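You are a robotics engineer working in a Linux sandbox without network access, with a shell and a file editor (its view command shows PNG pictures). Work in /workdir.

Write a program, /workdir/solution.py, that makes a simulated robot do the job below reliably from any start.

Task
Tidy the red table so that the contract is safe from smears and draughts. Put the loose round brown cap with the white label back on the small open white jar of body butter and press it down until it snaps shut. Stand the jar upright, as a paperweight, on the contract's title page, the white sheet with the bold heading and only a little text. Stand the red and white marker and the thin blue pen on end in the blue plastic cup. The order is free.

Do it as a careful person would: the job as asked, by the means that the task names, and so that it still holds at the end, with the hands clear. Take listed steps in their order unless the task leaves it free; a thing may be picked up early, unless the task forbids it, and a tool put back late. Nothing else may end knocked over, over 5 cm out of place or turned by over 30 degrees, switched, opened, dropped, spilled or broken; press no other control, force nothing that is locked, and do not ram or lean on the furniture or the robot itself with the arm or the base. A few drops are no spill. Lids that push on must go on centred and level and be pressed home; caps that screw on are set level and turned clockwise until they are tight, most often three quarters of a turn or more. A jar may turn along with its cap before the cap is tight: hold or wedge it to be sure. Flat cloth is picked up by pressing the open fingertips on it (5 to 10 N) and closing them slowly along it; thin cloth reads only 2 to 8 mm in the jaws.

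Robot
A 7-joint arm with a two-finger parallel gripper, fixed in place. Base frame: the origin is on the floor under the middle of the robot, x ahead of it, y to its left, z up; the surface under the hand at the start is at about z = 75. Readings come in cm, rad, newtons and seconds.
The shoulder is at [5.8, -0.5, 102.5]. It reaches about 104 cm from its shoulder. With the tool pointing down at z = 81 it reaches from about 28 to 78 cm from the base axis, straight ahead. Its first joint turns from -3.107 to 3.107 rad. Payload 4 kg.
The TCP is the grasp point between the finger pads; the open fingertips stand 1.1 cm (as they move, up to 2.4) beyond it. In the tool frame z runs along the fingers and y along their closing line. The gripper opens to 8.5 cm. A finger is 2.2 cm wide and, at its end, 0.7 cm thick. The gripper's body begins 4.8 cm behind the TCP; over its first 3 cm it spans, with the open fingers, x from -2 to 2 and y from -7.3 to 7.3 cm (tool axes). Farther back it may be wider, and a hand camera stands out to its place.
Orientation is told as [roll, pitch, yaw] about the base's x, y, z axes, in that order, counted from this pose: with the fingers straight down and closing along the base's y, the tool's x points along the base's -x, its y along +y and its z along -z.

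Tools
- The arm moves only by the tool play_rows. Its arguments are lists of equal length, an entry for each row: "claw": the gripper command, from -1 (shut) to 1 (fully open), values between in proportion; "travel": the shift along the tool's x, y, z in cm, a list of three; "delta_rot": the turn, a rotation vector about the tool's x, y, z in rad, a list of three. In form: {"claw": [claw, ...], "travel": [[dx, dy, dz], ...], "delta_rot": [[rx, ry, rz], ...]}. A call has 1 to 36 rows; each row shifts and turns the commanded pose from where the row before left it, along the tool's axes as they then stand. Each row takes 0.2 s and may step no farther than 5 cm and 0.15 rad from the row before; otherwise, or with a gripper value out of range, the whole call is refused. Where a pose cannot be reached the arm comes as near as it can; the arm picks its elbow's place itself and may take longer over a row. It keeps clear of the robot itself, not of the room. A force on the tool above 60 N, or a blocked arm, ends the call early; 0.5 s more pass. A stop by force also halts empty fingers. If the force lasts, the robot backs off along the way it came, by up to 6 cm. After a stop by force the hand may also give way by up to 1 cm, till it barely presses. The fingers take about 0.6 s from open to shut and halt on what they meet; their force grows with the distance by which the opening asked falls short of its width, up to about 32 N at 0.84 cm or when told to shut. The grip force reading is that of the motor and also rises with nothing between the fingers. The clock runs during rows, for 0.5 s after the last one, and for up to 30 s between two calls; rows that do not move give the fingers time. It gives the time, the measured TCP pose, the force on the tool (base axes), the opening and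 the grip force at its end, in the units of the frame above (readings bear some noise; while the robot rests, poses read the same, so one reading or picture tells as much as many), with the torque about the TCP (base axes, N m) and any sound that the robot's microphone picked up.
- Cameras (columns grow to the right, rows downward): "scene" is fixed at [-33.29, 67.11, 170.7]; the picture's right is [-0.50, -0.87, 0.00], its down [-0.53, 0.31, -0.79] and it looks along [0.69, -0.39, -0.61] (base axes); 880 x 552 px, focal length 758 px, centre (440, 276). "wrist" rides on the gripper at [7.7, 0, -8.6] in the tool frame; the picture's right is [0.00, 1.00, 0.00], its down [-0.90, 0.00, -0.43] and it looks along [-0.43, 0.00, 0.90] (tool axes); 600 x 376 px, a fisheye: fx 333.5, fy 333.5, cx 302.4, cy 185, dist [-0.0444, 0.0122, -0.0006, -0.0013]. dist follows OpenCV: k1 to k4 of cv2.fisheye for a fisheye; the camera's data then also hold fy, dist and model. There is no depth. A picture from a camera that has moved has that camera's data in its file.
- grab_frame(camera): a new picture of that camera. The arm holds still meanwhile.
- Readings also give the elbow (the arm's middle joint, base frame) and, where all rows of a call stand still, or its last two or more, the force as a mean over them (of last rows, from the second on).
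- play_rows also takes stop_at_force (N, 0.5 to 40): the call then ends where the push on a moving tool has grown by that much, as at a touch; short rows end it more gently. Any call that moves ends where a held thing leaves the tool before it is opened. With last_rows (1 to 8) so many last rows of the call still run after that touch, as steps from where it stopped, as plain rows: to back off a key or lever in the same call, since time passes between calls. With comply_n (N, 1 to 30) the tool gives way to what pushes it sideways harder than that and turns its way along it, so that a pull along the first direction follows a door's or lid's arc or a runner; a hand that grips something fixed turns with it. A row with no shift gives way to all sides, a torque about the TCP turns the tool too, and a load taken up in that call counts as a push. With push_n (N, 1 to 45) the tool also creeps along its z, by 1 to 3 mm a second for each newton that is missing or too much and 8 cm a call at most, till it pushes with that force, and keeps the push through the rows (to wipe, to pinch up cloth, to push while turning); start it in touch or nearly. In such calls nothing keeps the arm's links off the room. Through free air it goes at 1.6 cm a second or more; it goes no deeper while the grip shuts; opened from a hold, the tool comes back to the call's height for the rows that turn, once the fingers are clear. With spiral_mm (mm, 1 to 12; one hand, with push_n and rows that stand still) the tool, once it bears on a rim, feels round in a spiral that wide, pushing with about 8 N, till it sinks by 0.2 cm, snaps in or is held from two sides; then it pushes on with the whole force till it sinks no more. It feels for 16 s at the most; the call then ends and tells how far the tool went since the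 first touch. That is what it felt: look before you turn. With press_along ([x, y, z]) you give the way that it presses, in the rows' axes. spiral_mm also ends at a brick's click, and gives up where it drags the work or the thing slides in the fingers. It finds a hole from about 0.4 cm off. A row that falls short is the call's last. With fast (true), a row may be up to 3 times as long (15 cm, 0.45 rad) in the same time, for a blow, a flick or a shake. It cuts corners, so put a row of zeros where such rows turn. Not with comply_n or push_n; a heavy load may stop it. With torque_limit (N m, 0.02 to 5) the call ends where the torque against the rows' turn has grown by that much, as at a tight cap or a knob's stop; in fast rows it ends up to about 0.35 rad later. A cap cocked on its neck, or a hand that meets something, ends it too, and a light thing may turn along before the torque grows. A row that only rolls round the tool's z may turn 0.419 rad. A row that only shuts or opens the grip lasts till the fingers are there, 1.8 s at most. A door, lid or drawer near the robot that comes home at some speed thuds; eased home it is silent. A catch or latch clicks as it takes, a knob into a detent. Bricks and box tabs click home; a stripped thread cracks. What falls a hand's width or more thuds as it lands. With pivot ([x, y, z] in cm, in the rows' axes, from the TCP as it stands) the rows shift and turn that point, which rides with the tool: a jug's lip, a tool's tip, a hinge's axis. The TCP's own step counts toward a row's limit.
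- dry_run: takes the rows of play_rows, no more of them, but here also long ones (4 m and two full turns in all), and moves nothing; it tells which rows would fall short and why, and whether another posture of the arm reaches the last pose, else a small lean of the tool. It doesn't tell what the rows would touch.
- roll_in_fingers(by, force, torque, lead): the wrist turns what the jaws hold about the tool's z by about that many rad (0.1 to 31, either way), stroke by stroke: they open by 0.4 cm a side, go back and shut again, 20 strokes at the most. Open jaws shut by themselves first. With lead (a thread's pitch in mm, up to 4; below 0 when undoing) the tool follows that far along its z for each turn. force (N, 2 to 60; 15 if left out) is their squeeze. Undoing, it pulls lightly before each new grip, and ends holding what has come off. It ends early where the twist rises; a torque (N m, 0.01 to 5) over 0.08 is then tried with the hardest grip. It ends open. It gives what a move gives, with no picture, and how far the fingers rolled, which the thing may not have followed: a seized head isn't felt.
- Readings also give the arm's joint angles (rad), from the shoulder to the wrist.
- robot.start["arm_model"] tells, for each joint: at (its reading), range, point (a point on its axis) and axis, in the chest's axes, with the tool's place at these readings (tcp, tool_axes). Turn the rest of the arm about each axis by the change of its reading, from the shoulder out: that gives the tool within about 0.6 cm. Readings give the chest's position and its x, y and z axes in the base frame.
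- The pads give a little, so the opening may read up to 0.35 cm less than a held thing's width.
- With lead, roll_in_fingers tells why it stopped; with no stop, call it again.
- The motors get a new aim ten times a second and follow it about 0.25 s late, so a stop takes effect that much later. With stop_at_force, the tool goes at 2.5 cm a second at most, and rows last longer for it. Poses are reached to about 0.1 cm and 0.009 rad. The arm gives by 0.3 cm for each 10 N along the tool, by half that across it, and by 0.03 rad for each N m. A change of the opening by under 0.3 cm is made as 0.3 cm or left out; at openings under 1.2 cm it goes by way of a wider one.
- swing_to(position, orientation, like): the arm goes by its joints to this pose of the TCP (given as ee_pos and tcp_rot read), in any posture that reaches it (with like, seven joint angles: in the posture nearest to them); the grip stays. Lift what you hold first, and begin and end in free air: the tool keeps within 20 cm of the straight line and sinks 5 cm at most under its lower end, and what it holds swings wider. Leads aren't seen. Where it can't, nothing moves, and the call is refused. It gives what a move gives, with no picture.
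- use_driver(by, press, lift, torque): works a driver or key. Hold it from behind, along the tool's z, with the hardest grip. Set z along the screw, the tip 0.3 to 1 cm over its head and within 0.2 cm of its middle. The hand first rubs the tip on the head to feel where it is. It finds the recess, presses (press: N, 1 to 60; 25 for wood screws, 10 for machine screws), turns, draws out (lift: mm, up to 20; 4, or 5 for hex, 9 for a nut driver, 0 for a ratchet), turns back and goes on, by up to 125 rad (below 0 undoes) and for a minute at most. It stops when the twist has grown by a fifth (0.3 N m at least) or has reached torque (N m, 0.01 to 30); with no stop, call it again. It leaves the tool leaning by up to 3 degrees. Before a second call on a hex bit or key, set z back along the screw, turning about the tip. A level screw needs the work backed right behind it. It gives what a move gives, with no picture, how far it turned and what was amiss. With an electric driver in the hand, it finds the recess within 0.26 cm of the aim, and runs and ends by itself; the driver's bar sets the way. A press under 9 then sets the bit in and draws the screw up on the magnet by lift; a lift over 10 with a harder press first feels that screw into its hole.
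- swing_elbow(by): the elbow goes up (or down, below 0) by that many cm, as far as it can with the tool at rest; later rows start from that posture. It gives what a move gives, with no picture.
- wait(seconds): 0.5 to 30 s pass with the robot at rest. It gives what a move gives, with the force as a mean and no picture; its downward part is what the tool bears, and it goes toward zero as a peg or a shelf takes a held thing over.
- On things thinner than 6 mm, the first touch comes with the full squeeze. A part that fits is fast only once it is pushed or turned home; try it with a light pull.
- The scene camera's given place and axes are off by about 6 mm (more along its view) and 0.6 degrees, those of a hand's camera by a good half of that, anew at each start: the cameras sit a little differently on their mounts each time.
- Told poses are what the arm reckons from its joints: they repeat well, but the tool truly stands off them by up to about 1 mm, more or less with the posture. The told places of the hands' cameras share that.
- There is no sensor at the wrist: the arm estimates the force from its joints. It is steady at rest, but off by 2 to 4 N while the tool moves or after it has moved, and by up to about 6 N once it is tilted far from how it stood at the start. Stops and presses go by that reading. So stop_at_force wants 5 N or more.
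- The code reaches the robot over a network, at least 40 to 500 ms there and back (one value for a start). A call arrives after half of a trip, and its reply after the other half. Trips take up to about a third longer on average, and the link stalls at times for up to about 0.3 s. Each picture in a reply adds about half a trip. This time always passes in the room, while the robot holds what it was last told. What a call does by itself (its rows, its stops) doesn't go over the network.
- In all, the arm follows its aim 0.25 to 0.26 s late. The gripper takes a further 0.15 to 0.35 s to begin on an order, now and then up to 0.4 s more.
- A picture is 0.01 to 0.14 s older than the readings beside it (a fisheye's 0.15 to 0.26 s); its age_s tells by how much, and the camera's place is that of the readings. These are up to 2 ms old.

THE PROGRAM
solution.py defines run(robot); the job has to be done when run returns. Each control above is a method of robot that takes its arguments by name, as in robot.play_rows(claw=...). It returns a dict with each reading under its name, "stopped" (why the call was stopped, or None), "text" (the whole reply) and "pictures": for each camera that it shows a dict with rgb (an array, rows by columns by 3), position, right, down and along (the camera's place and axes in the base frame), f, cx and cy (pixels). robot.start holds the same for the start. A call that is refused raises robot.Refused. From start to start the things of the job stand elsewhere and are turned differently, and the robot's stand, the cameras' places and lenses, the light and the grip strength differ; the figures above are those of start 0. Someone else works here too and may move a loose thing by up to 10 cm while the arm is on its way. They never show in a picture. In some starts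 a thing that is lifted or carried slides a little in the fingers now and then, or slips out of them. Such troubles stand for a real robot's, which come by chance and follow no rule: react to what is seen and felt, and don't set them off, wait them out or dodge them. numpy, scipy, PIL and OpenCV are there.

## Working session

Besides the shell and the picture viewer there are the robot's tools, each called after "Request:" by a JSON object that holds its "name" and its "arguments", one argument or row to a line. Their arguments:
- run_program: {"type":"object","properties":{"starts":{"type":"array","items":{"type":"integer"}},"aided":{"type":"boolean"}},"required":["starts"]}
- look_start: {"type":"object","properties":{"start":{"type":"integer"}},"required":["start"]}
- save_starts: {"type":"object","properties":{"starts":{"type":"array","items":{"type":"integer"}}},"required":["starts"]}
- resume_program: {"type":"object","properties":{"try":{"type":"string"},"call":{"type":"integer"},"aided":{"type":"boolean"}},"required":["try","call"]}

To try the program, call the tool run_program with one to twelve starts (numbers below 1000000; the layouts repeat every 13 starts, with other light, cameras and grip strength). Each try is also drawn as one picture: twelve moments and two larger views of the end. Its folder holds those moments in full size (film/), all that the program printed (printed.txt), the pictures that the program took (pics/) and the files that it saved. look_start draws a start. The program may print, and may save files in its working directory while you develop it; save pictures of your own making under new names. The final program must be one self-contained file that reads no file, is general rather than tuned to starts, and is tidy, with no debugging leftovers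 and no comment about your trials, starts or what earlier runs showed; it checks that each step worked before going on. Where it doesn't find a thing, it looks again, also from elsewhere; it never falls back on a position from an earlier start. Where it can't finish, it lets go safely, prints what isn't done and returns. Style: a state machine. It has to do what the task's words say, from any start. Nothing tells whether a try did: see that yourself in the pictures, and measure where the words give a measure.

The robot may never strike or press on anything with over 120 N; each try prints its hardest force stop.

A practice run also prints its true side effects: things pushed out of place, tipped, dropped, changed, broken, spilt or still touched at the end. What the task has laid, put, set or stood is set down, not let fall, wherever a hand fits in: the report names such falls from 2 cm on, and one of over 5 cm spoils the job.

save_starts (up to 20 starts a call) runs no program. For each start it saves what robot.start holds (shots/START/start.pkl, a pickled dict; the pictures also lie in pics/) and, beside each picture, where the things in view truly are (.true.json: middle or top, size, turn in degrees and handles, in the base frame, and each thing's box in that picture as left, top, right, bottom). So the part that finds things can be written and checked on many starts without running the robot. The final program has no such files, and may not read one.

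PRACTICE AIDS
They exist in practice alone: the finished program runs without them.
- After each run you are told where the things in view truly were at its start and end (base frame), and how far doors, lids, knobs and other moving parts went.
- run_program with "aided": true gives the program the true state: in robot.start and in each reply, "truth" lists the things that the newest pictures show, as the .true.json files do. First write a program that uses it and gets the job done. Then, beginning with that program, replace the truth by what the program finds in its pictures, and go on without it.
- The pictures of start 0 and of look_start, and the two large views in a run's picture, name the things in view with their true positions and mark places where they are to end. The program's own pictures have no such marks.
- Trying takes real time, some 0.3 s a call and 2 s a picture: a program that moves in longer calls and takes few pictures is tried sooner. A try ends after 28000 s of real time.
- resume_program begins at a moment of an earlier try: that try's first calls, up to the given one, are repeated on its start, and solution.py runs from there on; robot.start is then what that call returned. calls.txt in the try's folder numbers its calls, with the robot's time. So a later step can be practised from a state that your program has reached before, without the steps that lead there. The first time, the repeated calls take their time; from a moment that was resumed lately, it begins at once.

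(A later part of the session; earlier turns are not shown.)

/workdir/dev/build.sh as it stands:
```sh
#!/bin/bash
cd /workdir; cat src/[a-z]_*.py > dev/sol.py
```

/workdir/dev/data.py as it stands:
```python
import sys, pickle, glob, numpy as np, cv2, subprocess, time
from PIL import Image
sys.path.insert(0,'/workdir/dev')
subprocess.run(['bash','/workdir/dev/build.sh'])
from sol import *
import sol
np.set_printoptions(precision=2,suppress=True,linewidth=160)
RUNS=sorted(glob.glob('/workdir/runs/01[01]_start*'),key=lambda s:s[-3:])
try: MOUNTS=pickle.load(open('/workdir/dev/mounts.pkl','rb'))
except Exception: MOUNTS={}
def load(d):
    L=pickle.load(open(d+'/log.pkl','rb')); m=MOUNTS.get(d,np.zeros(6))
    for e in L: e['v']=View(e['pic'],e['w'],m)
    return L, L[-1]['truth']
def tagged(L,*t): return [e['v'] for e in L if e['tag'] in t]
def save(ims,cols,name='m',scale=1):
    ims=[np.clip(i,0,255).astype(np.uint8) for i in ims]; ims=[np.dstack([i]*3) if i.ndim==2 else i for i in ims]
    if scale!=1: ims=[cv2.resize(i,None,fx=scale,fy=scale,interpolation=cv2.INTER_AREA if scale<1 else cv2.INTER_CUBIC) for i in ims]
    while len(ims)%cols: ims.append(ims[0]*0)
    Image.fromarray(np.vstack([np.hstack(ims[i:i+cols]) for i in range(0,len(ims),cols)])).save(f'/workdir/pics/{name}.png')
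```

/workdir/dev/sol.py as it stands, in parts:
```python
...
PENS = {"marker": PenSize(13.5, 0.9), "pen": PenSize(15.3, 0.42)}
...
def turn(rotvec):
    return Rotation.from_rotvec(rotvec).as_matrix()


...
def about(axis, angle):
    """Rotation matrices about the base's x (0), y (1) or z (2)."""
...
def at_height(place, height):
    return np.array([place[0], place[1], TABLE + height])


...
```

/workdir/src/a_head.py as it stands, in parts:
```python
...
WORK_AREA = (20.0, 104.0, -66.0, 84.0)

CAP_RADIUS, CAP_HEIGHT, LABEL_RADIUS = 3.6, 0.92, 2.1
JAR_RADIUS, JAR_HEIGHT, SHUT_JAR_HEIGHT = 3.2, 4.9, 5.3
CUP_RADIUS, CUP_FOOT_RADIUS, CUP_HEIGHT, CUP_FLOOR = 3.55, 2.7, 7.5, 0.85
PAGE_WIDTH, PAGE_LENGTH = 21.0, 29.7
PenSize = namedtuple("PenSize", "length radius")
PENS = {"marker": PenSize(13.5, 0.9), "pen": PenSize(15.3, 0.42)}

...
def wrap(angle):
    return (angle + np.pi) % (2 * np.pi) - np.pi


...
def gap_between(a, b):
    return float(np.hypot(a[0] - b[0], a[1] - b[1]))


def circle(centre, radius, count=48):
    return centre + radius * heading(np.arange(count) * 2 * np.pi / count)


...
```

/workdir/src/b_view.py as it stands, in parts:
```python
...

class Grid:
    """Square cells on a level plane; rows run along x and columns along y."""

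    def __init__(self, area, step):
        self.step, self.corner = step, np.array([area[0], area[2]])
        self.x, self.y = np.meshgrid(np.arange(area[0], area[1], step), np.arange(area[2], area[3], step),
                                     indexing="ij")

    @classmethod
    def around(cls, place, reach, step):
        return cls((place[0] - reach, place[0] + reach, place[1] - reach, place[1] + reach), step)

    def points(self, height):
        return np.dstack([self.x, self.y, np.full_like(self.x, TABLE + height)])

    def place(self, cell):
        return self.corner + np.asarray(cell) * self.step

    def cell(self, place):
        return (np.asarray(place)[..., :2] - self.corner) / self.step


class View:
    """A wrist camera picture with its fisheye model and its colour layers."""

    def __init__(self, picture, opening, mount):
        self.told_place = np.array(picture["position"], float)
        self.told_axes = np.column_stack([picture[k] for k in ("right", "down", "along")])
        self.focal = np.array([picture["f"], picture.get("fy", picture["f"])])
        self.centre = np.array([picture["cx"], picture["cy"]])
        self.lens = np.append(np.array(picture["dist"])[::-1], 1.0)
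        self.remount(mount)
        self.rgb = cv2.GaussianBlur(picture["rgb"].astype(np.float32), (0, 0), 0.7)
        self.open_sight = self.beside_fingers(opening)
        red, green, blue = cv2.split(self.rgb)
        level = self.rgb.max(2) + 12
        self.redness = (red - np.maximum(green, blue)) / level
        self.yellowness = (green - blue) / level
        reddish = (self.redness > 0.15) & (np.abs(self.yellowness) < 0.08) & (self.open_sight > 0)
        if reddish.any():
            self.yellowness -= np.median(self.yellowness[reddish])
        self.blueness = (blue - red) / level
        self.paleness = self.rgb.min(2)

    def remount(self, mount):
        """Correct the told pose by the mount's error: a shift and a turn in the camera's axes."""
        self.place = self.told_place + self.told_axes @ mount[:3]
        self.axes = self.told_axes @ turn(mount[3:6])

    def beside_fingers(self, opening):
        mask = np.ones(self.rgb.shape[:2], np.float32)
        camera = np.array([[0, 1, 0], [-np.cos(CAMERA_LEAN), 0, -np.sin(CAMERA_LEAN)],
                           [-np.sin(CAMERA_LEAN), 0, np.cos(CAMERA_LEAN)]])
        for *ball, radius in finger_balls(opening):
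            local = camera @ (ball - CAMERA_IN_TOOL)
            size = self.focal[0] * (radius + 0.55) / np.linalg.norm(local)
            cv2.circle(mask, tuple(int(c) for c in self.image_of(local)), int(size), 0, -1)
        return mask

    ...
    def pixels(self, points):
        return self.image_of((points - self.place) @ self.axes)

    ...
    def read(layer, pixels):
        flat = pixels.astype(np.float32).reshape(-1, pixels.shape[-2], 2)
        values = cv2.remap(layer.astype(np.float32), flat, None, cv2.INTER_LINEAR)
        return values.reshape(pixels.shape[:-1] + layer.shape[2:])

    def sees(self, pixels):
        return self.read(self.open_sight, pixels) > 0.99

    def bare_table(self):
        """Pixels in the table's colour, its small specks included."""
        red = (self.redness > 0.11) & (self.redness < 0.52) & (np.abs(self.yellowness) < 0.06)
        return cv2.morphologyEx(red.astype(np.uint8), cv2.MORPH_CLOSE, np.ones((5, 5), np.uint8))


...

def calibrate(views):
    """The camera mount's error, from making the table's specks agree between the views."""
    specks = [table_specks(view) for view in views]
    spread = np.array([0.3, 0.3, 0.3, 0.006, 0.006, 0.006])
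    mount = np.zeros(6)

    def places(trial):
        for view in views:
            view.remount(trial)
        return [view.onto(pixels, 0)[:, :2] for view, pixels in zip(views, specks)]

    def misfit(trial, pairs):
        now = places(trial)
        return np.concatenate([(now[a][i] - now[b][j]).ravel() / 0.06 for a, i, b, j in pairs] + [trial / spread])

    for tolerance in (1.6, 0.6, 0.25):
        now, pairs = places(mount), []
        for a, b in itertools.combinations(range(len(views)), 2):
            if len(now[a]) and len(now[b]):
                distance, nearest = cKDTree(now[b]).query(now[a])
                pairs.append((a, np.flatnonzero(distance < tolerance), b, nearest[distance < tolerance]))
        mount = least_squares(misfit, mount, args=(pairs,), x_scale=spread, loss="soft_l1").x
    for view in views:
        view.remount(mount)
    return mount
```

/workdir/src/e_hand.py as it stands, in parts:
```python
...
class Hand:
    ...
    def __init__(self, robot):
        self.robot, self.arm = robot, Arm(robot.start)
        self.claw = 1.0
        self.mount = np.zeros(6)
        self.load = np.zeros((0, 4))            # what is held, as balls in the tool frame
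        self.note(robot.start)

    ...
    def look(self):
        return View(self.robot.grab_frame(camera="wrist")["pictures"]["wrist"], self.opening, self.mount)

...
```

View /workdir/pics/m.png

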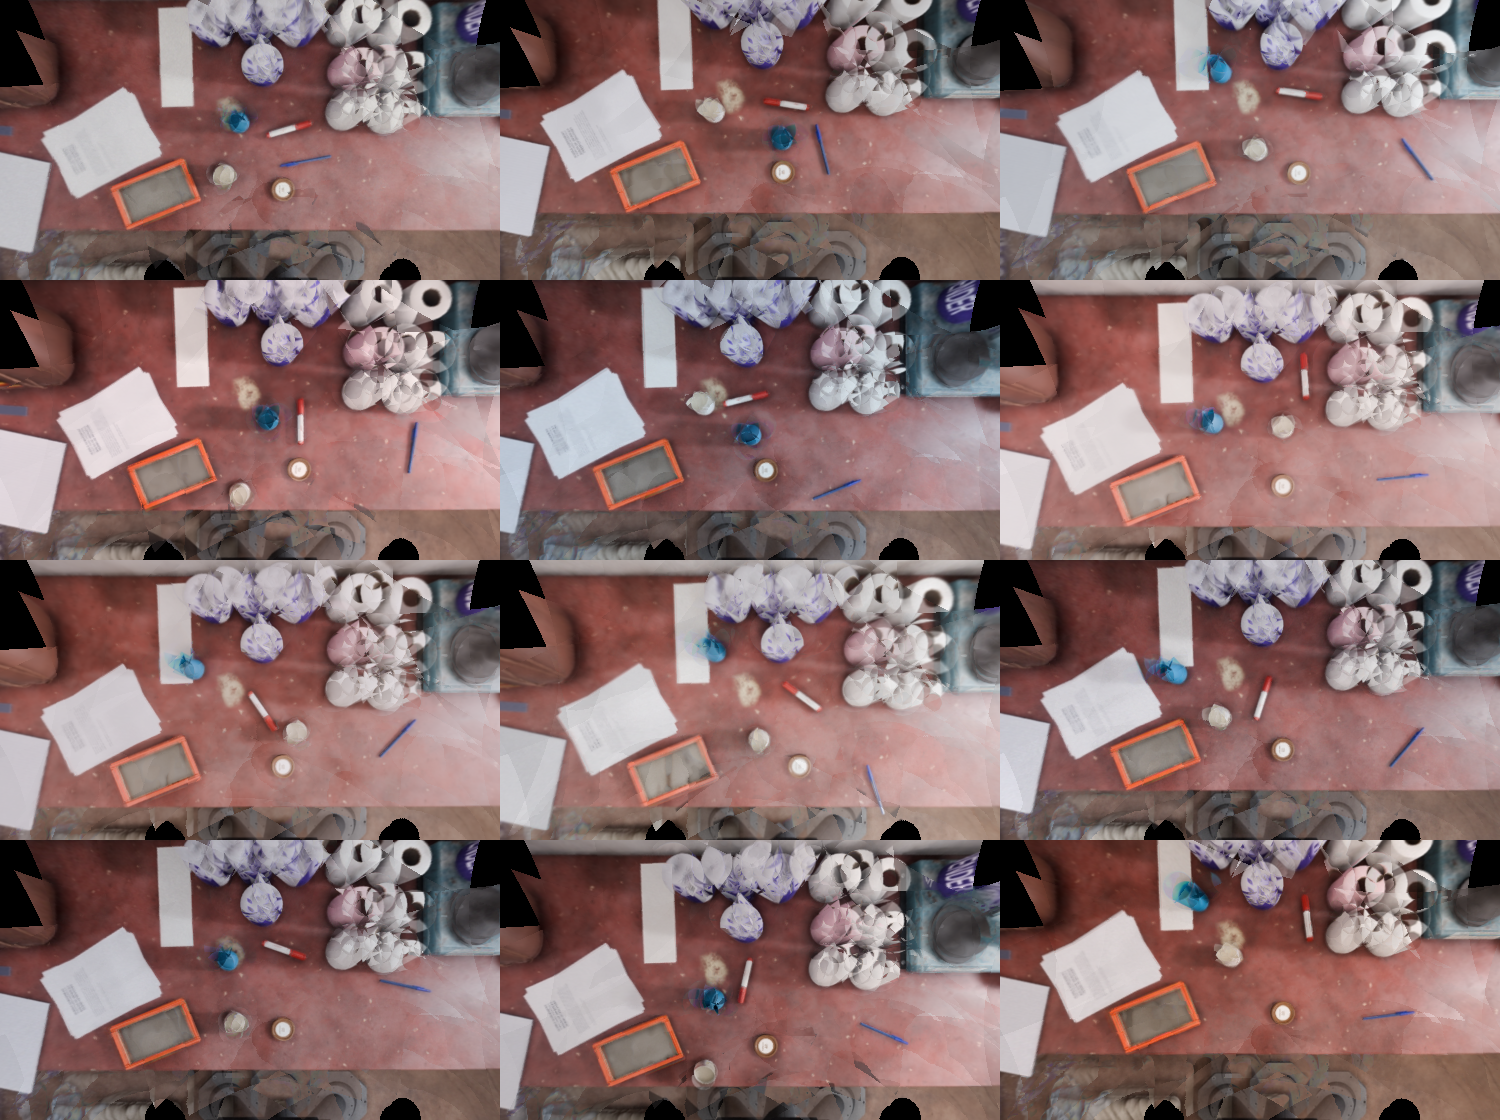

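```bash
cd /workdir; python3 - <<'E'
s=open('src/b_view.py').read()
a=s.index('class View:'); b=s.index('    def beside_fingers')
s=s[:a]+'''class View:
    """A wrist camera picture with its fisheye model and its colour layers."""

    def __init__(self, picture, opening, optics):
        self.told_place = np.array(picture["position"], float)
        self.told_axes = np.column_stack([picture[k] for k in ("right", "down", "along")])
        self.focal = np.array([picture["f"], picture.get("fy", picture["f"])])
        self.centre = np.array([picture["cx"], picture["cy"]])
        self.lens = np.append(np.array(picture["dist"])[::-1], 1.0)
        self.rgb = cv2.GaussianBlur(picture["rgb"].astype(np.float32), (0, 0), 0.7)
        self.open_sight = self.beside_fingers(opening)
        self.remount(optics.mount)
        self.recolour(optics.white)

    def remount(self, mount):
        """Correct the told pose by the mount's error: a shift and a turn in the camera's axes."""
        self.place = self.told_place + self.told_axes @ mount[:3]
        self.axes = self.told_axes @ turn(mount[3:6])

    def recolour(self, white):
        red, green, blue = cv2.split((self.rgb / white).astype(np.float32))
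        level = np.maximum(red, np.maximum(green, blue)) + 12
        self.layers = {"red": (red - np.maximum(green, blue)) / level, "yellow": (green - blue) / level,
                       "blue": (blue - red) / level, "cyan": (green - red) / level,
                       "pale": np.log(np.minimum(red, np.minimum(green, blue)) + 25)}

'''+s[b:]
s=s.replace('''        red = (self.redness > 0.11) & (self.redness < 0.52) & (np.abs(self.yellowness) < 0.06)
''','''        red = (self.layers["red"] > 0.11) & (self.layers["red"] < 0.52) & (np.abs(self.layers["yellow"]) < 0.06)
''')
s=s.replace('''class Grid:''','''Optics = namedtuple("Optics", "mount white", defaults=(np.zeros(6), np.ones(3)))


class Grid:''')
s=s.replace('''def calibrate(views):
    """The camera mount's error, from making the table's specks agree between the views."""
''','''def white_of(views):
    """The colour that white things have in these pictures."""
    colours = np.concatenate([view.rgb[::3, ::3].reshape(-1, 3) for view in views])
    colours = colours[colours.max(1) < 245]
    white = np.median(colours[colours.min(1) > np.percentile(colours.min(1), 93)], axis=0)
    return white / white.mean()


def calibrate(views):
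    """The camera's colour cast and its mount's error, the latter from making the specks agree."""
    white = white_of(views)
    for view in views:
        view.recolour(white)
''').replace("    return mount\n","    return Optics(mount, white)\n")
open('src/b_view.py','w').write(s)
s=open('src/e_hand.py').read()
s=s.replace("self.mount = np.zeros(6)","self.optics = Optics()").replace("self.opening, self.mount","self.opening, self.optics")
open('src/e_hand.py','w').write(s)
s=open('dev/data.py').read()
s=s.replace("m=MOUNTS.get(d,np.zeros(6))","m=Optics(*MOUNTS[d]) if d in MOUNTS else Optics()")
open('dev/data.py','w').write(s)
E
rm dev/mounts.pkl; cat > dev/t.py <<'E'
from data import *
for d in RUNS:
    L,T=load(d); o=calibrate(tagged(L,'survey','cal')); MOUNTS[d]=tuple(o)
    v=L[2]['v']; b=(v.layers['red']>.15)&(v.open_sight>0)
    print(d[-3:],o.mount[:3],o.white, 'table yellow',np.percentile(v.layers['yellow'][b],[10,50,90]),'red',np.percentile(v.layers['red'][b],[10,50,90]))
pickle.dump(MOUNTS,open('/workdir/dev/mounts.pkl','wb'))
E
cd dev; python3 -W ignore t.py
cat > t.py <<'E'
from data import *
rows=[]
for d in RUNS[3:7]:
    L,T=load(d); ims=[]
    for n,h in (('jar cap',.92),('body butter jar',4.9),('plastic cup',7.5),('marker pen',.9),('pen',.45),('title contract sheet',0)):
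        v=tagged(L,n)[0]; c=np.array(T[n]['centre']); R=about(2,np.radians(T[n].get('yaw',28)))
        s=4.5 if h>.91 else 9 if h else 19
        u=np.linspace(-s,s,250); U,W=np.meshgrid(u,u); P=np.dstack([U,-W,0*U])@R.T+at_height(c,h)
        ims.append(v.read(v.rgb,v.pixels(P))/MOUNTS[d][1])
    rows+=ims
save(rows,6)
E
python3 -W ignore t.py
```

```text
104 [-0.43  0.16 -0.76] [1.01 0.99 1.  ] table yellow [-0.01  0.01  0.03] red [0.19 0.31 0.39]
105 [-0.03  0.12 -0.18] [1.   0.99 1.01] table yellow [0.02 0.04 0.1 ] red [0.18 0.33 0.41]
106 [ 0.09  0.4  -0.05] [0.99 0.99 1.02] table yellow [0.01 0.03 0.04] red [0.18 0.3  0.38]
107 [-0.31  0.09 -0.69] [1.03 0.98 0.99] table yellow [0.   0.02 0.04] red [0.19 0.32 0.4 ]
108 [ 0.06 -0.21  0.37] [0.96 1.   1.04] table yellow [-0.01  0.01  0.03] red [0.19 0.33 0.39]
109 [ 0.03  0.21 -0.06] [1.03 0.99 0.99] table yellow [0.01 0.02 0.04] red [0.18 0.29 0.39]
110 [-0.13  0.07  0.1 ] [1.02 0.98 1.  ] table yellow [0.03 0.04 0.07] red [0.18 0.31 0.4 ]
111 [ 0.23  0.15 -0.3 ] [1.01 0.99 1.  ] table yellow [0.02 0.03 0.05] red [0.18 0.27 0.39]
112 [-0.07 -0.08 -0.63] [1.   0.99 1.01] table yellow [-0.    0.02  0.04] red [0.2  0.32 0.39]
113 [ 0.25  0.08 -0.06] [1.   0.99 1.02] table yellow [0.   0.02 0.05] red [0.2  0.34 0.41]
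114 [-0.22  0.32 -0.5 ] [1.03 0.99 0.99] table yellow [-0.    0.02  0.04] red [0.19 0.31 0.38]
115 [-0.06  0.19  0.06] [1.03 0.98 0.98] table yellow [0.03 0.06 0.11] red [0.2  0.35 0.42]
116 [ 0.47 -0.17  0.51] [1.   0.99 1.01] table yellow [0.01 0.02 0.04] red [0.18 0.3  0.38]
```

View /workdir/pics/m.png

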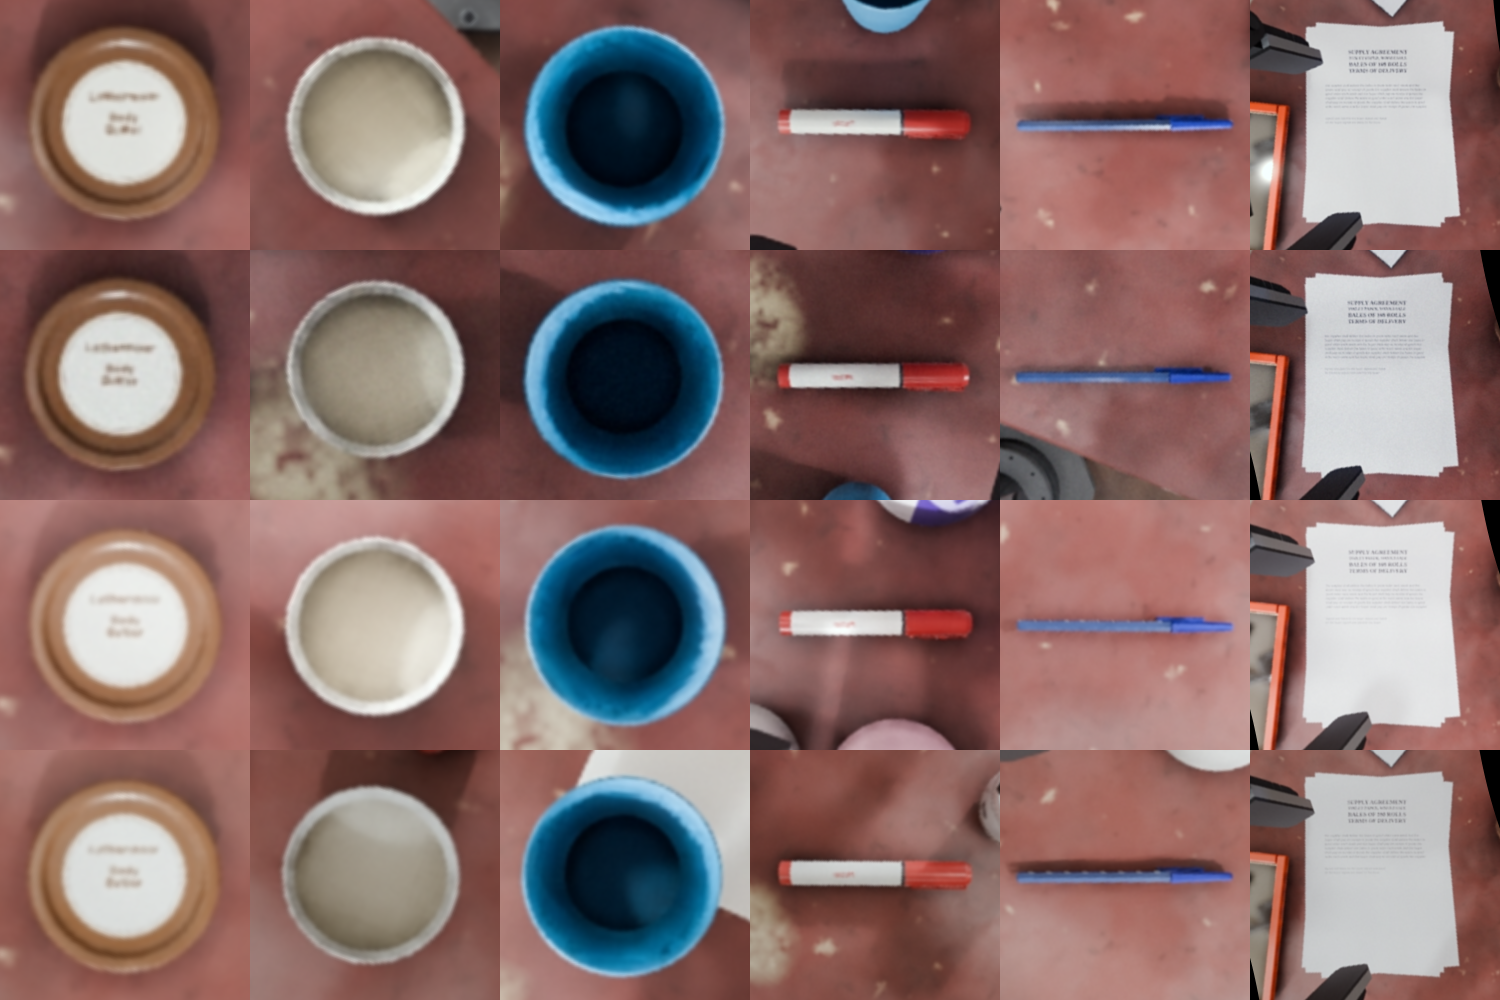

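```bash
cd /workdir; python3 - <<'E'
s=open('src/b_view.py').read()
s=s.replace('''        red = (self.layers["red"] > 0.11) & (self.layers["red"] < 0.52) & (np.abs(self.layers["yellow"]) < 0.06)
        return cv2.morphologyEx(red.astype(np.uint8), cv2.MORPH_CLOSE, np.ones((5, 5), np.uint8))
''','''        red, yellow = self.layers["red"], self.layers["yellow"]
        reddish = (red > 0.13) & (red < 0.52) & (np.abs(yellow) < 0.15)
        usual = np.median(yellow[reddish]) if reddish.any() else 0.0
        bare = reddish & (np.abs(yellow - usual) < 0.08)
        return cv2.morphologyEx(bare.astype(np.uint8), cv2.MORPH_CLOSE, np.ones((5, 5), np.uint8))
''')
open('src/b_view.py','w').write(s)
s=open('src/a_head.py').read()
s=s.replace("3.6, 0.92, 2.1","3.6, 0.92, 2.2").replace('PenSize(13.5, 0.9), "pen": PenSize(15.3, 0.42)','PenSize(13.7, 0.9), "pen": PenSize(15.4, 0.42)')
open('src/a_head.py','w').write(s)
E
cat > src/c_find.py <<'E'

# ---------------------------------------------------------------------------------- finding things

# A sign says that a colour layer is higher in one zone of a thing than in each of some others (or
# than nothing).  It counts 0 where the difference is `none` and 1 where it is `full`.
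Sign = namedtuple("Sign", "layer zone others none full")
Pattern = namedtuple("Pattern", "height angle_step signs")
Find = namedtuple("Find", "place angle score")


def rings(*radii, count=16):
    return np.vstack([circle(0.0, radius, count) for radius in radii])


def quarters(radius):
    return list(circle(0.0, radius, 24).reshape(4, 6, 3))


def strip(start, end, *sides, count=7):
    return np.array([(along, side, 0.0) for along in np.linspace(start, end, count) for side in sides])


def border(margin):
    along, across = PAGE_LENGTH / 2 + margin, PAGE_WIDTH / 2 + margin
    return np.vstack([strip(-12, 12, -across, across, count=5), strip(-along, along, -7, 0, 7, count=2)])


CAP_SIGNS = [Sign("pale", rings(1.3, 1.95), quarters(2.55), 0.1, 0.7),
             Sign("yellow", rings(1.3, 1.95), quarters(2.9), -0.03, -0.2),
             Sign("yellow", rings(2.6, 3.2), [rings(4.0)], 0.0, 0.15)]
PATTERNS = {
    "cap": Pattern(CAP_HEIGHT, None, CAP_SIGNS),
    "shut jar": Pattern(SHUT_JAR_HEIGHT, None, CAP_SIGNS),
    "open jar": Pattern(JAR_HEIGHT, None, [
        Sign("red", rings(1.2, 2.2, 2.9), [rings(3.55, count=24)], -0.03, -0.22),
        Sign("pale", rings(2.95, count=24), [rings(3.5, count=24)], 0.05, 0.55),
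        Sign("yellow", rings(1.0, 2.0), [rings(3.0, count=24)], 0.0, 0.06),
        Sign("red", rings(0.8, 1.8, 2.9), [], 0.12, 0.04)]),
    "cup": Pattern(CUP_HEIGHT, None, [
        Sign("blue", rings(2.6, 3.25), [rings(3.9, count=24)], 0.15, 0.8),
        Sign("cyan", rings(2.6, 3.25), [], 0.15, 0.4)]),
    "marker": Pattern(0.9, 6, [
        Sign("pale", strip(-5.5, 1.5, -0.45, 0.45), [strip(2.5, 6.4, -0.45, 0.45, count=4)], 0.2, 0.9),
        Sign("red", strip(2.5, 6.4, -0.5, 0.5, count=4), [strip(2.5, 6.4, -1.4, 1.4, count=4)], 0.0, 0.25),
        Sign("red", strip(-6.5, -6.3, -0.3, 0.3, count=2), [strip(-5.5, 1.5, -0.55, 0.55)], 0.1, 0.45),
        Sign("red", strip(-5.6, 1.5, -0.55, 0.55), [], 0.2, 0.03),
        Sign("yellow", strip(2.5, 6.4, 0.0, count=4), [], 0.17, 0.05)]),
    "pen": Pattern(0.45, 4, [
        Sign("blue", strip(-7.3, -3.0, 0.0), [strip(-7.3, -3.0, side, count=4) for side in (-0.9, 0.9)], 0.05, 0.5),
        Sign("blue", strip(-2.4, 2.6, 0.0), [strip(-2.4, 2.6, side, count=4) for side in (-0.9, 0.9)], 0.05, 0.5),
        Sign("blue", strip(3.5, 7.3, 0.0), [strip(3.5, 7.3, side, count=4) for side in (-1.0, 1.0)], 0.05, 0.7),
        Sign("blue", strip(-7.4, 7.4, 0.0, count=2), [strip(-8.1, 8.1, 0.0, count=2)], -0.5, 0.5),
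        Sign("blue", strip(3.6, 6.6, 0.0), [strip(-6.6, -3.6, 0.0)], -0.5, 0.2)]),
    "page": Pattern(0.1, 6, [
        Sign("red", border(-1.0), [border(2.2)], -0.05, -0.28),
        Sign("pale", strip(8.2, 11.4, -3.6, -1.8, 0, 1.8, 3.6, count=5),
             [strip(8.2, 11.4, -6.0, 6.0, count=3), strip(12.6, 13.6, -3, 0, 3, count=2)], -0.02, -0.11)]),
}
SURE = 0.45


class Mosaic:
    """The layers of several views laid on one level plane; each cell is the median of the views."""

    def __init__(self, views, grid, height):
        self.views, self.grid = views, grid
        self.pixels = [view.pixels(grid.points(height)) for view in views]
        self.seen = np.array([view.sees(pixels) for view, pixels in zip(views, self.pixels)])
        self.known = {}

    def layer(self, name):
        if name not in self.known:
            values = np.array([view.read(view.layers[name], px) for view, px in zip(self.views, self.pixels)])
            values = np.sort(np.where(self.seen, values, np.nan), axis=0)
            count = self.seen.sum(0)[None]
            self.known[name] = sum(np.take_along_axis(values, k, 0)[0] for k in ((count - 1) // 2, count // 2)) / 2
        return self.known[name]

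    def mean(self, name, zone, angle, rim):
        """The layer's mean over the zone, turned by the angle, round every cell `rim` cells inside."""
        layer = self.layer(name)
        cells = np.rint(zone @ about(2, angle)[:2].T / self.grid.step).astype(int)
        return sum(layer[rim + i:i - rim, rim + j:j - rim] for i, j in cells) / len(cells)


def best_match(views, pattern, area, step, angles):
    extent = max(np.linalg.norm(zone, axis=1).max() for sign in pattern.signs for zone in [sign.zone, *sign.others])
    rim = int(extent / step) + 2
    mosaic = Mosaic(views, Grid(np.add(area, np.array([-1, 1, -1, 1]) * rim * step), step), pattern.height)
    finds = []
    for angle in angles:
        score = 1.0
        for sign in pattern.signs:
            here = mosaic.mean(sign.layer, sign.zone, angle, rim)
            others = [mosaic.mean(sign.layer, zone, angle, rim) for zone in sign.others] or [0.0]
            worth = np.min([(here - other - sign.none) / (sign.full - sign.none) for other in others], axis=0)
            score = score * np.tanh(np.fmax(worth, 0.0))
        cell = np.unravel_index(np.argmax(score), score.shape)
        place = at_height(mosaic.grid.place(np.add(cell, rim)), 0)
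        finds.append(Find(place, angle, float(score[cell] ** (1 / len(pattern.signs)) / np.tanh(1.0))))
    return max(finds, key=lambda find: find.score)


def square(place, reach):
    return place[0] - reach, place[0] + reach, place[1] - reach, place[1] + reach


def search(views, name, area=WORK_AREA):
    """The best place for a thing within the area, however poor its score."""
    pattern = PATTERNS[name]
    step = np.radians(pattern.angle_step or 360)
    rough = best_match(views, pattern, area, 0.5 if name == "page" else 0.3, np.arange(0, 2 * np.pi - 0.01, step))
    angles = rough.angle + step * np.linspace(-1, 1, 9) if pattern.angle_step else [0.0]
    return best_match(views, pattern, square(rough.place, 1.0), 0.15 if name == "page" else 0.07, angles)


def find(views, name, area=WORK_AREA):
    found = search(views, name, area)
    return found if found.score > SURE else None


Circle = namedtuple("Circle", "centre radius oval share")


def fit_circle(view, layer, centre, radius):
    """Fit the level circle at which the layer falls off outward; `share` of it lies on that edge."""
    spokes = circle(0.0, 1.0, 72)
    terms = np.column_stack([spokes[:, :2], np.ones(72), spokes[:, 0] ** 2 - spokes[:, 1] ** 2,
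                             2 * spokes[:, 0] * spokes[:, 1]])
    for reach in (0.5, 0.25):
        offsets = np.linspace(-reach, reach, 51)
        pixels = view.pixels(centre + (radius + offsets)[:, None] * spokes[:, None])
        fall = -ndimage.gaussian_filter1d(view.read(layer, pixels), 0.05 * 25 / reach, order=1, mode="nearest")
        edge, strength = offsets[fall.argmax(1)], fall.max(1) * view.sees(pixels).all(1)
        clear = strength > max(0.25 * np.percentile(strength, 85), 1e-6)
        if clear.sum() < 12:
            return Circle(centre, radius, 0.0, 0.0)
        fit = least_squares(lambda p: terms[clear, :3] @ p - edge[clear], np.zeros(3), loss="cauchy", f_scale=0.04).x
        centre, radius = centre + [*fit[:2], 0.0], radius + fit[2]
    misfit = (edge - terms[:, :3] @ fit)[clear]
    oval = np.linalg.norm(np.linalg.lstsq(terms[clear], misfit, rcond=None)[0][3:])
    return Circle(centre, radius, float(oval), float((np.abs(misfit) < 0.08).sum() / 72))


RIMS = {"cap": LABEL_RADIUS, "shut jar": LABEL_RADIUS, "open jar": JAR_RADIUS, "cup": CUP_RADIUS}


def rim_of(view, name, place, height=None):
    layer = view.layers["blue"] if name == "cup" else np.exp(view.layers["pale"])
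    return fit_circle(view, layer, at_height(place, PATTERNS[name].height if height is None else height), RIMS[name])
E
cat > dev/t.py <<'E'
from data import *
N={'cap':'jar cap','open jar':'body butter jar','cup':'plastic cup','marker':'marker pen','pen':'pen','page':'title contract sheet'}
for d in RUNS:
    L,T=load(d); V=tagged(L,'survey'); out=d[-3:]; t=time.time()
    for n,tn in N.items():
        f=search(V,n); e=gap_between(f.place,T[tn]['centre']); a=np.degrees(wrap(f.angle-np.radians(T[tn].get('yaw',118)))) if PATTERNS[n].angle_step else None
        out+=f' | {n} {f.score:.2f} e{e:.1f}'+(f' a{a:.0f}' if a is not None else '')
    print(out,'| shut %.2f'%search(V,'shut jar').score,round(time.time()-t,1))
E
cd dev; python3 -W ignore t.py
```

```text
104 | cap 0.78 e0.0 | open jar 0.92 e0.1 | cup 0.99 e0.0 | marker 0.99 e42.6 a-86 | pen 1.09 e0.1 a0 | page 1.07 e48.6 a-106 | shut 0.00 3.0
105 | cap 0.90 e0.2 | open jar 0.85 e0.0 | cup 1.10 e0.2 | marker 1.07 e0.1 a0 | pen 1.13 e0.2 a1 | page 0.93 e7.9 a9 | shut 0.00 2.8
106 | cap 0.70 e0.3 | open jar 0.89 e0.2 | cup 0.86 e0.2 | marker 1.02 e33.2 a17 | pen 0.89 e0.1 a0 | page 1.08 e38.1 a59 | shut 0.00 2.9
107 | cap 0.70 e0.1 | open jar 0.81 e0.1 | cup 1.08 e0.1 | marker 1.05 e0.4 a-1 | pen 1.00 e0.0 a1 | page 0.93 e6.3 a101 | shut 0.00 2.7
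108 | cap 0.89 e0.1 | open jar 0.86 e0.4 | cup 1.08 e0.1 | marker 1.07 e0.2 a-0 | pen 1.08 e0.2 a1 | page 0.95 e7.8 a9 | shut 0.00 2.7
109 | cap 0.48 e0.1 | open jar 0.88 e0.1 | cup 0.85 e0.3 | marker 1.02 e0.3 a0 | pen 0.93 e0.1 a0 | page 1.01 e35.1 a-118 | shut 0.00 2.4
110 | cap 0.56 e0.1 | open jar 0.81 e0.0 | cup 0.77 e0.1 | marker 0.96 e26.9 a97 | pen 0.95 e0.1 a1 | page 1.11 e38.8 a62 | shut 0.00 2.6
111 | cap 0.39 e0.1 | open jar 0.78 e0.2 | cup 0.75 e0.2 | marker 0.96 e37.1 a-144 | pen 0.82 e0.1 a0 | page 1.07 e44.2 a152 | shut 0.00 2.5
112 | cap 0.84 e0.1 | open jar 0.96 e0.1 | cup 0.88 e0.2 | marker 0.99 e40.2 a-141 | pen 1.02 e0.2 a1 | page 1.11 e35.8 a-115 | shut 0.00 1.8
113 | cap 0.88 e0.1 | open jar 0.89 e0.2 | cup 1.01 e0.0 | marker 1.09 e0.3 a-1 | pen 0.98 e0.1 a-180 | page 1.13 e48.2 a-108 | shut 0.00 1.9
114 | cap 0.94 e0.2 | open jar 1.02 e0.1 | cup 1.04 e0.1 | marker 1.00 e0.1 a-0 | pen 1.07 e0.1 a0 | page 1.02 e43.2 a-176 | shut 0.00 1.8
115 | cap 0.96 e0.1 | open jar 0.91 e0.2 | cup 0.85 e0.0 | marker 1.05 e40.2 a-105 | pen 1.08 e0.1 a1 | page 1.11 e48.5 a-34 | shut 0.00 2.1
116 | cap 0.55 e0.2 | open jar 0.58 e0.2 | cup 0.90 e0.1 | marker 0.97 e0.2 a1 | pen 1.03 e0.2 a1 | page 1.02 e15.8 a168 | shut 0.00 2.2
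```

```bash
cd /workdir; python3 - <<'E'
s=open('src/c_find.py').read()
s=s.replace('''        Sign("red", strip(2.5, 6.4, -0.5, 0.5, count=4), [strip(2.5, 6.4, -1.4, 1.4, count=4)], 0.0, 0.25),''','''        Sign("red", strip(2.5, 6.4, -0.5, 0.5, count=4), [strip(2.5, 6.4, side, count=4) for side in (-1.5, 1.5)],
             0.03, 0.25),''')
s=s.replace('''        Sign("red", border(-1.0), [border(2.2)], -0.05, -0.28),
''','''        Sign("red", border(-1.0), [border(2.2)], -0.05, -0.28),
        Sign("red", strip(-12, 13, -8, -4, 0, 4, 8), [], 0.05, 0.0),
        Sign("red", strip(7.5, 12, -6, -2, 2, 6, count=3), [], 0.04, 0.0),
        Sign("blue", strip(7.5, 12, -6, -2, 2, 6, count=3), [], 0.08, 0.02),
''')
open('src/c_find.py','w').write(s)
E
cat >> dev/data.py <<'E'
N={'cap':'jar cap','open jar':'body butter jar','cup':'plastic cup','marker':'marker pen','pen':'pen','page':'title contract sheet'}
OLD=sorted(glob.glob('/workdir/runs/004_start*'))
def signs_at(V,n,place,angle):
    p=PATTERNS[n]; m=Mosaic(V,Grid(square(place,22),0.1),p.height); out=[]
    def mean(l,z):
        c=np.rint(m.grid.cell(place+z@about(2,angle).T)).astype(int); return m.layer(l)[c[:,0],c[:,1]].mean()
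    for s in p.signs:
        d=[mean(s.layer,s.zone)-o for o in ([mean(s.layer,z) for z in s.others] or [0])]
        out.append(min(d) if s.full>s.none else max(d))
    return np.array(out)
def false_best(V,n,place,r=None):
    best=None; r=r or (8 if n=='page' else 9 if n in PENS else 3)
    x0,x1,y0,y1=WORK_AREA
    for a in ((x0,place[0]-r,y0,y1),(place[0]+r,x1,y0,y1),(place[0]-r,place[0]+r,y0,place[1]-r),(place[0]-r,place[0]+r,place[1]+r,y1)):
        if a[1]-a[0]>1 and a[3]-a[2]>1:
            f=search(V,n,a)
            if best is None or f.score>best.score: best=f
    return best
E
cat > dev/t.py <<'E'
from data import *
for d in OLD:
    if d not in MOUNTS:
        L,T=load(d); MOUNTS[d]=tuple(calibrate(tagged(L,'survey','cal')))
pickle.dump(MOUNTS,open('/workdir/dev/mounts.pkl','wb'))
S={}
for d in RUNS+OLD:
    L,T=load(d); T={t['name']:t for t in T} if isinstance(T,list) else T
    for n,tn in N.items():
        c=at_height(T[tn]['centre'],0); a=np.radians(T[tn].get('yaw',118))
        for k,V in (('survey',tagged(L,'survey')),('close',tagged(L,tn))):
            if k=='survey' and d in OLD: continue
            f=search(V,n,square(c,1.5)); g=false_best(V,n,c)
            S.setdefault((n,k),[]).append(np.r_[f.score,gap_between(f.place,c),abs(np.degrees(wrap(f.angle-a))) if PATTERNS[n].angle_step else 0,g.score,signs_at(V,n,f.place,f.angle)])
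            if g.score>.4: print('false',d[-4:],n,k,g.place[:2],round(g.score,2),signs_at(V,n,g.place,g.angle))
for k,v in S.items(): print(k,'score err ang false | signs\n  min',np.min(v,0),'\n  med',np.median(v,0),'\n  max',np.max(v,0))
E
cd dev; time python3 -W ignore t.py
```

```text
false t104 open jar survey [91.24 17.24] 0.54 [-0.06  0.16  0.08 -0.08]
false t104 marker survey [96.11 26.29] 1.0 [ 0.87  0.23  0.36 -0.01  0.01]
false t104 marker close [69.09 18.89] 0.83 [ 1.36  0.06  0.52 -0.13 -0.37]
false t104 page survey [97.75 -0.3 ] 0.99 [-0.15 -0.03 -0.02  0.02 -0.19]
false t105 open jar survey [87.06  2.24] 0.54 [-0.08  0.18  0.02 -0.02]
false t105 open jar close [83.55  7.76] 0.64 [-0.08  0.15  0.1  -0.  ]
false t105 marker survey [101.32  26.91] 0.97 [0.98 0.23 0.37 0.04 0.06]
false t105 marker close [63.02 -0.85] 0.84 [ 0.95  0.07  0.43 -0.07 -0.32]
false t105 page survey [104.15  -0.35] 1.02 [-0.16 -0.01 -0.02  0.01 -0.27]
false t106 open jar survey [95.91 12.74] 0.55 [-0.07  0.13  0.06 -0.1 ]
false t106 marker survey [80.45 23.24] 0.92 [ 1.08  0.12  0.34 -0.01 -0.18]
false t106 marker close [ 81.44 -34.82] 0.8 [0.78 0.15 0.26 0.05 0.01]
false t106 page survey [101.1    4.05] 0.97 [-0.17 -0.04  0.01 -0.01 -0.14]
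false t107 open jar survey [81.7  -2.55] 0.55 [-0.07  0.2   0.03 -0.03]
false t107 marker survey [96.17 21.76] 1.0 [0.96 0.24 0.37 0.02 0.03]
false t107 marker close [66.15  5.99] 1.03 [ 1.16  0.14  0.43 -0.13 -0.31]
false t107 page survey [102.95   6.55] 0.98 [-0.14 -0.03 -0.01  0.01 -0.21]
false t108 open jar survey [91.11 22.8 ] 0.63 [-0.09  0.18  0.05 -0.08]
false t108 open jar close [79.41 11.08] 0.53 [-0.09  0.12  0.04 -0.13]
false t108 marker survey [96.32 32.31] 0.93 [ 0.75  0.18  0.37 -0.02 -0.01]
false t108 marker close [58.61  8.5 ] 0.88 [ 0.95  0.08  0.4  -0.09 -0.31]
false t108 page survey [94.4  14.25] 1.07 [-0.21 -0.02 -0.01  0.01 -0.13]
false t109 open jar survey [86.34 17.61] 0.55 [-0.1   0.12  0.04 -0.04]
false t109 open jar close [60.38 17.14] 0.75 [-0.27  0.17  0.03 -0.32]
false t109 marker survey [91.41 26.66] 0.87 [0.63 0.15 0.38 0.01 0.01]
false t109 marker close [88.39 -3.32] 0.91 [ 0.8   0.09  0.45 -0.12 -0.1 ]
false t109 page survey [97.45  3.05] 0.99 [-0.16 -0.02 -0.02  0.01 -0.13]
false t110 open jar survey [85.98 -4.38] 0.59 [-0.13  0.13  0.03 -0.04]
false t110 marker survey [91.22 26.73] 0.86 [0.67 0.13 0.39 0.01 0.03]
false t110 marker close [ 60.53 -17.97] 0.56 [0.61 0.08 0.18 0.07 0.04]
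false t110 page survey [97.15  3.2 ] 1.01 [-0.18 -0.01 -0.01  0.01 -0.16]
false t111 open jar survey [86.11 -9.09] 0.51 [-0.09  0.12  0.04 -0.04]
false t111 marker survey [91.31 21.23] 0.94 [0.79 0.17 0.38 0.01 0.03]
false t111 marker close [78.74 23.2 ] 0.72 [ 0.48  0.08  0.3  -0.29 -0.03]
false t111 page survey [97.3  -1.65] 0.98 [-0.15 -0.02 -0.01  0.01 -0.14]
false t112 open jar survey [91.35 17.38] 0.55 [-0.06  0.16  0.07 -0.08]
false t112 open jar close [58.85 35.51] 0.41 [-0.15  0.26  0.   -0.  ]
false t112 cup survey [69.01 28.86] 0.51 [0.35 0.3 ]
false t112 marker survey [96.44 26.75] 0.99 [0.84 0.23 0.37 0.   0.01]
false t112 marker close [73.48 42.79] 0.79 [ 0.6   0.11  0.31 -0.32  0.02]
false t112 page survey [65.25 44.7 ] 1.04 [-0.19 -0.01 -0.02  0.01 -0.35]
false t113 open jar survey [91.43 17.38] 0.62 [-0.07  0.19  0.07 -0.06]
false t113 marker survey [96.28 26.93] 1.01 [0.94 0.22 0.4  0.   0.03]
false t113 marker close [79.48  2.45] 0.91 [ 0.76  0.13  0.37 -0.1   0.01]
false t113 page survey [102.6   4.2] 1.02 [-0.18 -0.04 -0.02  0.02 -0.14]
false t114 open jar survey [ 92.91 -40.2 ] 0.59 [-0.06  0.27  0.04 -0.15]
false t114 marker survey [98.15 30.14] 0.98 [ 0.87  0.26  0.3  -0.02  0.02]
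false t114 marker close [76.49  9.5 ] 0.79 [ 0.7   0.08  0.45 -0.09  0.01]
false t114 page survey [97.3   8.35] 1.02 [-0.2  -0.04 -0.04  0.04 -0.2 ]
false t115 open jar survey [96.02 17.68] 0.57 [-0.1   0.15  0.03 -0.08]
false t115 marker survey [101.21  26.91] 0.96 [1.02 0.22 0.37 0.04 0.06]
false t115 marker close [87.32  4.35] 0.92 [ 0.54  0.16  0.48 -0.06 -0.02]
false t115 page survey [94.6  17.05] 1.06 [-0.19 -0.01 -0.01 -0.01 -0.2 ]
false t116 open jar survey [86.35 -4.59] 0.54 [-0.1   0.15  0.03 -0.06]
false t116 marker survey [91.45 27.49] 0.88 [ 0.67  0.15  0.35 -0.    0.02]
false t116 marker close [55.98 28.58] 0.66 [ 0.33  0.08  0.66 -0.3   0.08]
false t116 page survey [97.4  3.2] 1.0 [-0.17 -0.03 -0.03  0.03 -0.13]
false art1 open jar close [83.7   6.52] 0.57 [-0.07  0.11  0.15 -0.02]
false art1 marker close [62.79 -0.64] 0.86 [ 0.97  0.08  0.44 -0.08 -0.3 ]
false rt10 marker close [76.49  9.5 ] 0.74 [ 0.65  0.07  0.42 -0.04  0.03]
false rt10 page close [46.8 76.7] 0.46 [  nan  0.05 -0.01  0.01 -0.07]
false rt11 open jar close [70.9 14.4] 0.43 [-0.09  0.15  0.03  0.08]
false rt11 marker close [87.78  4.44] 0.91 [ 0.57  0.18  0.39 -0.06 -0.05]
false rt12 marker close [55.84 28.72] 0.7 [ 0.37  0.09  0.65 -0.31  0.09]
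false art2 marker close [82.87 24.74] 0.79 [ 0.39  0.12  0.53 -0.53 -0.17]
false art3 marker close [61.37  7.74] 1.0 [ 0.67  0.13  0.66 -0.33 -0.22]
false art4 open jar close [81.65  8.08] 0.43 [-0.07  0.11  0.03 -0.06]
false art4 marker close [58.89  8.45] 0.82 [ 1.19  0.08  0.32 -0.03 -0.33]
false art5 open jar close [60.31 17.14] 0.66 [-0.28  0.12  0.02 -0.32]
false art5 marker close [85.64  7.51] 0.97 [ 1.13  0.2   0.29 -0.01 -0.06]
false art6 marker close [52.98 37.11] 0.63 [0.64 0.07 0.31 0.02 0.06]
false art7 marker close [77.48 23.15] 0.76 [ 0.66  0.08  0.25 -0.25 -0.09]
false art8 marker close [74.61 32.54] 0.75 [ 0.47  0.09  0.43 -0.14  0.03]
false art9 marker close [68.84 24.02] 0.85 [ 0.42  0.16  0.51 -0.23  0.04]
('cap', 'survey') score err ang false | signs
  min [ 0.39  0.03  0.    0.    0.35 -0.16  0.06] 
  med [ 0.79  0.1   0.    0.    0.69 -0.11  0.11] 
  max [ 0.96  0.28  0.    0.    0.87 -0.06  0.15]
('cap', 'close') score err ang false | signs
  min [ 0.    0.03  0.    0.   -0.33 -0.19 -0.01] 
  med [ 0.96  0.18  0.    0.    0.78 -0.15  0.14] 
  max [1.08 3.54 0.   0.   1.1  0.01 0.17]
('open jar', 'survey') score err ang false | signs
  min [ 0.58  0.03  0.    0.51 -0.22  0.34  0.02  0.01] 
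  med [ 0.88  0.12  0.    0.55 -0.18  0.44  0.04  0.03] 
  max [ 1.02  0.32  0.    0.63 -0.07  0.56  0.07  0.04]
('open jar', 'close') score err ang false | signs
  min [ 0.83  0.03  0.    0.   -0.32  0.53  0.03  0.02] 
  med [ 1.09  0.1   0.    0.32 -0.27  0.78  0.08  0.04] 
  max [ 1.14  0.29  0.    0.75 -0.13  0.88  0.1   0.06]
('cup', 'survey') score err ang false | signs
  min [0.75 0.03 0.   0.   0.51 0.35] 
  med [0.9  0.13 0.   0.   0.71 0.42] 
  max [1.1  0.28 0.   0.51 0.93 0.47]
('cup', 'close') score err ang false | signs
  min [1.12 0.03 0.   0.   0.96 0.46] 
  med [1.16 0.14 0.   0.   1.07 0.5 ] 
  max [1.18 0.26 0.   0.16 1.17 0.54]
('marker', 'survey') score err ang false | signs
  min [0.84 0.05 0.   0.86 0.83 0.13 0.33 0.   0.01] 
  med [1.01 0.19 1.   0.96 0.98 0.2  0.49 0.01 0.03] 
  max [1.09 0.35 2.5  1.01 1.33 0.28 0.61 0.03 0.05]
('marker', 'close') score err ang false | signs
  min [ 0.95  0.04  0.    0.56  0.74  0.15  0.39 -0.02  0.  ] 
  med [1.09 0.18 1.   0.82 1.07 0.28 0.55 0.01 0.03] 
  max [1.15 0.28 4.   1.03 1.49 0.37 0.67 0.02 0.05]
('pen', 'survey') score err ang false | signs
  min [0.82 0.03 0.   0.   0.3  0.32 0.51 0.31 0.04] 
  med [1.02 0.09 1.   0.21 0.59 0.64 0.67 0.45 0.15] 
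  max [  1.13   0.24 179.     0.3    0.7    0.71   0.96   0.67   0.29]
('pen', 'close') score err ang false | signs
  min [1.05 0.02 0.   0.   0.57 0.56 0.73 0.56 0.16] 
  med [1.16 0.12 1.   0.   0.75 0.79 1.07 0.84 0.26] 
  max [1.19 0.43 2.   0.24 0.9  0.93 1.16 0.94 0.42]
('page', 'survey') score err ang false | signs
  min [ 0.81  0.11  0.5   0.97 -0.4  -0.02 -0.02  0.01 -0.09] 
  med [ 1.    0.3   2.    1.01 -0.36 -0.01 -0.01  0.01 -0.07] 
  max [ 1.06  1.32  9.5   1.07 -0.26 -0.01 -0.01  0.02 -0.03]
('page', 'close') score err ang false | signs
  min [  0.     3.54 124.     0.      nan    nan  -0.02  -0.    -0.02] 
  med [  0.     3.54 124.     0.      nan    nan  -0.01   0.01   0.  ] 
  max [  0.     3.54 124.     0.46    nan    nan   0.     0.02   0.04]
real	2m21.492s
user	2m23.655s
sys	0m2.265s
```

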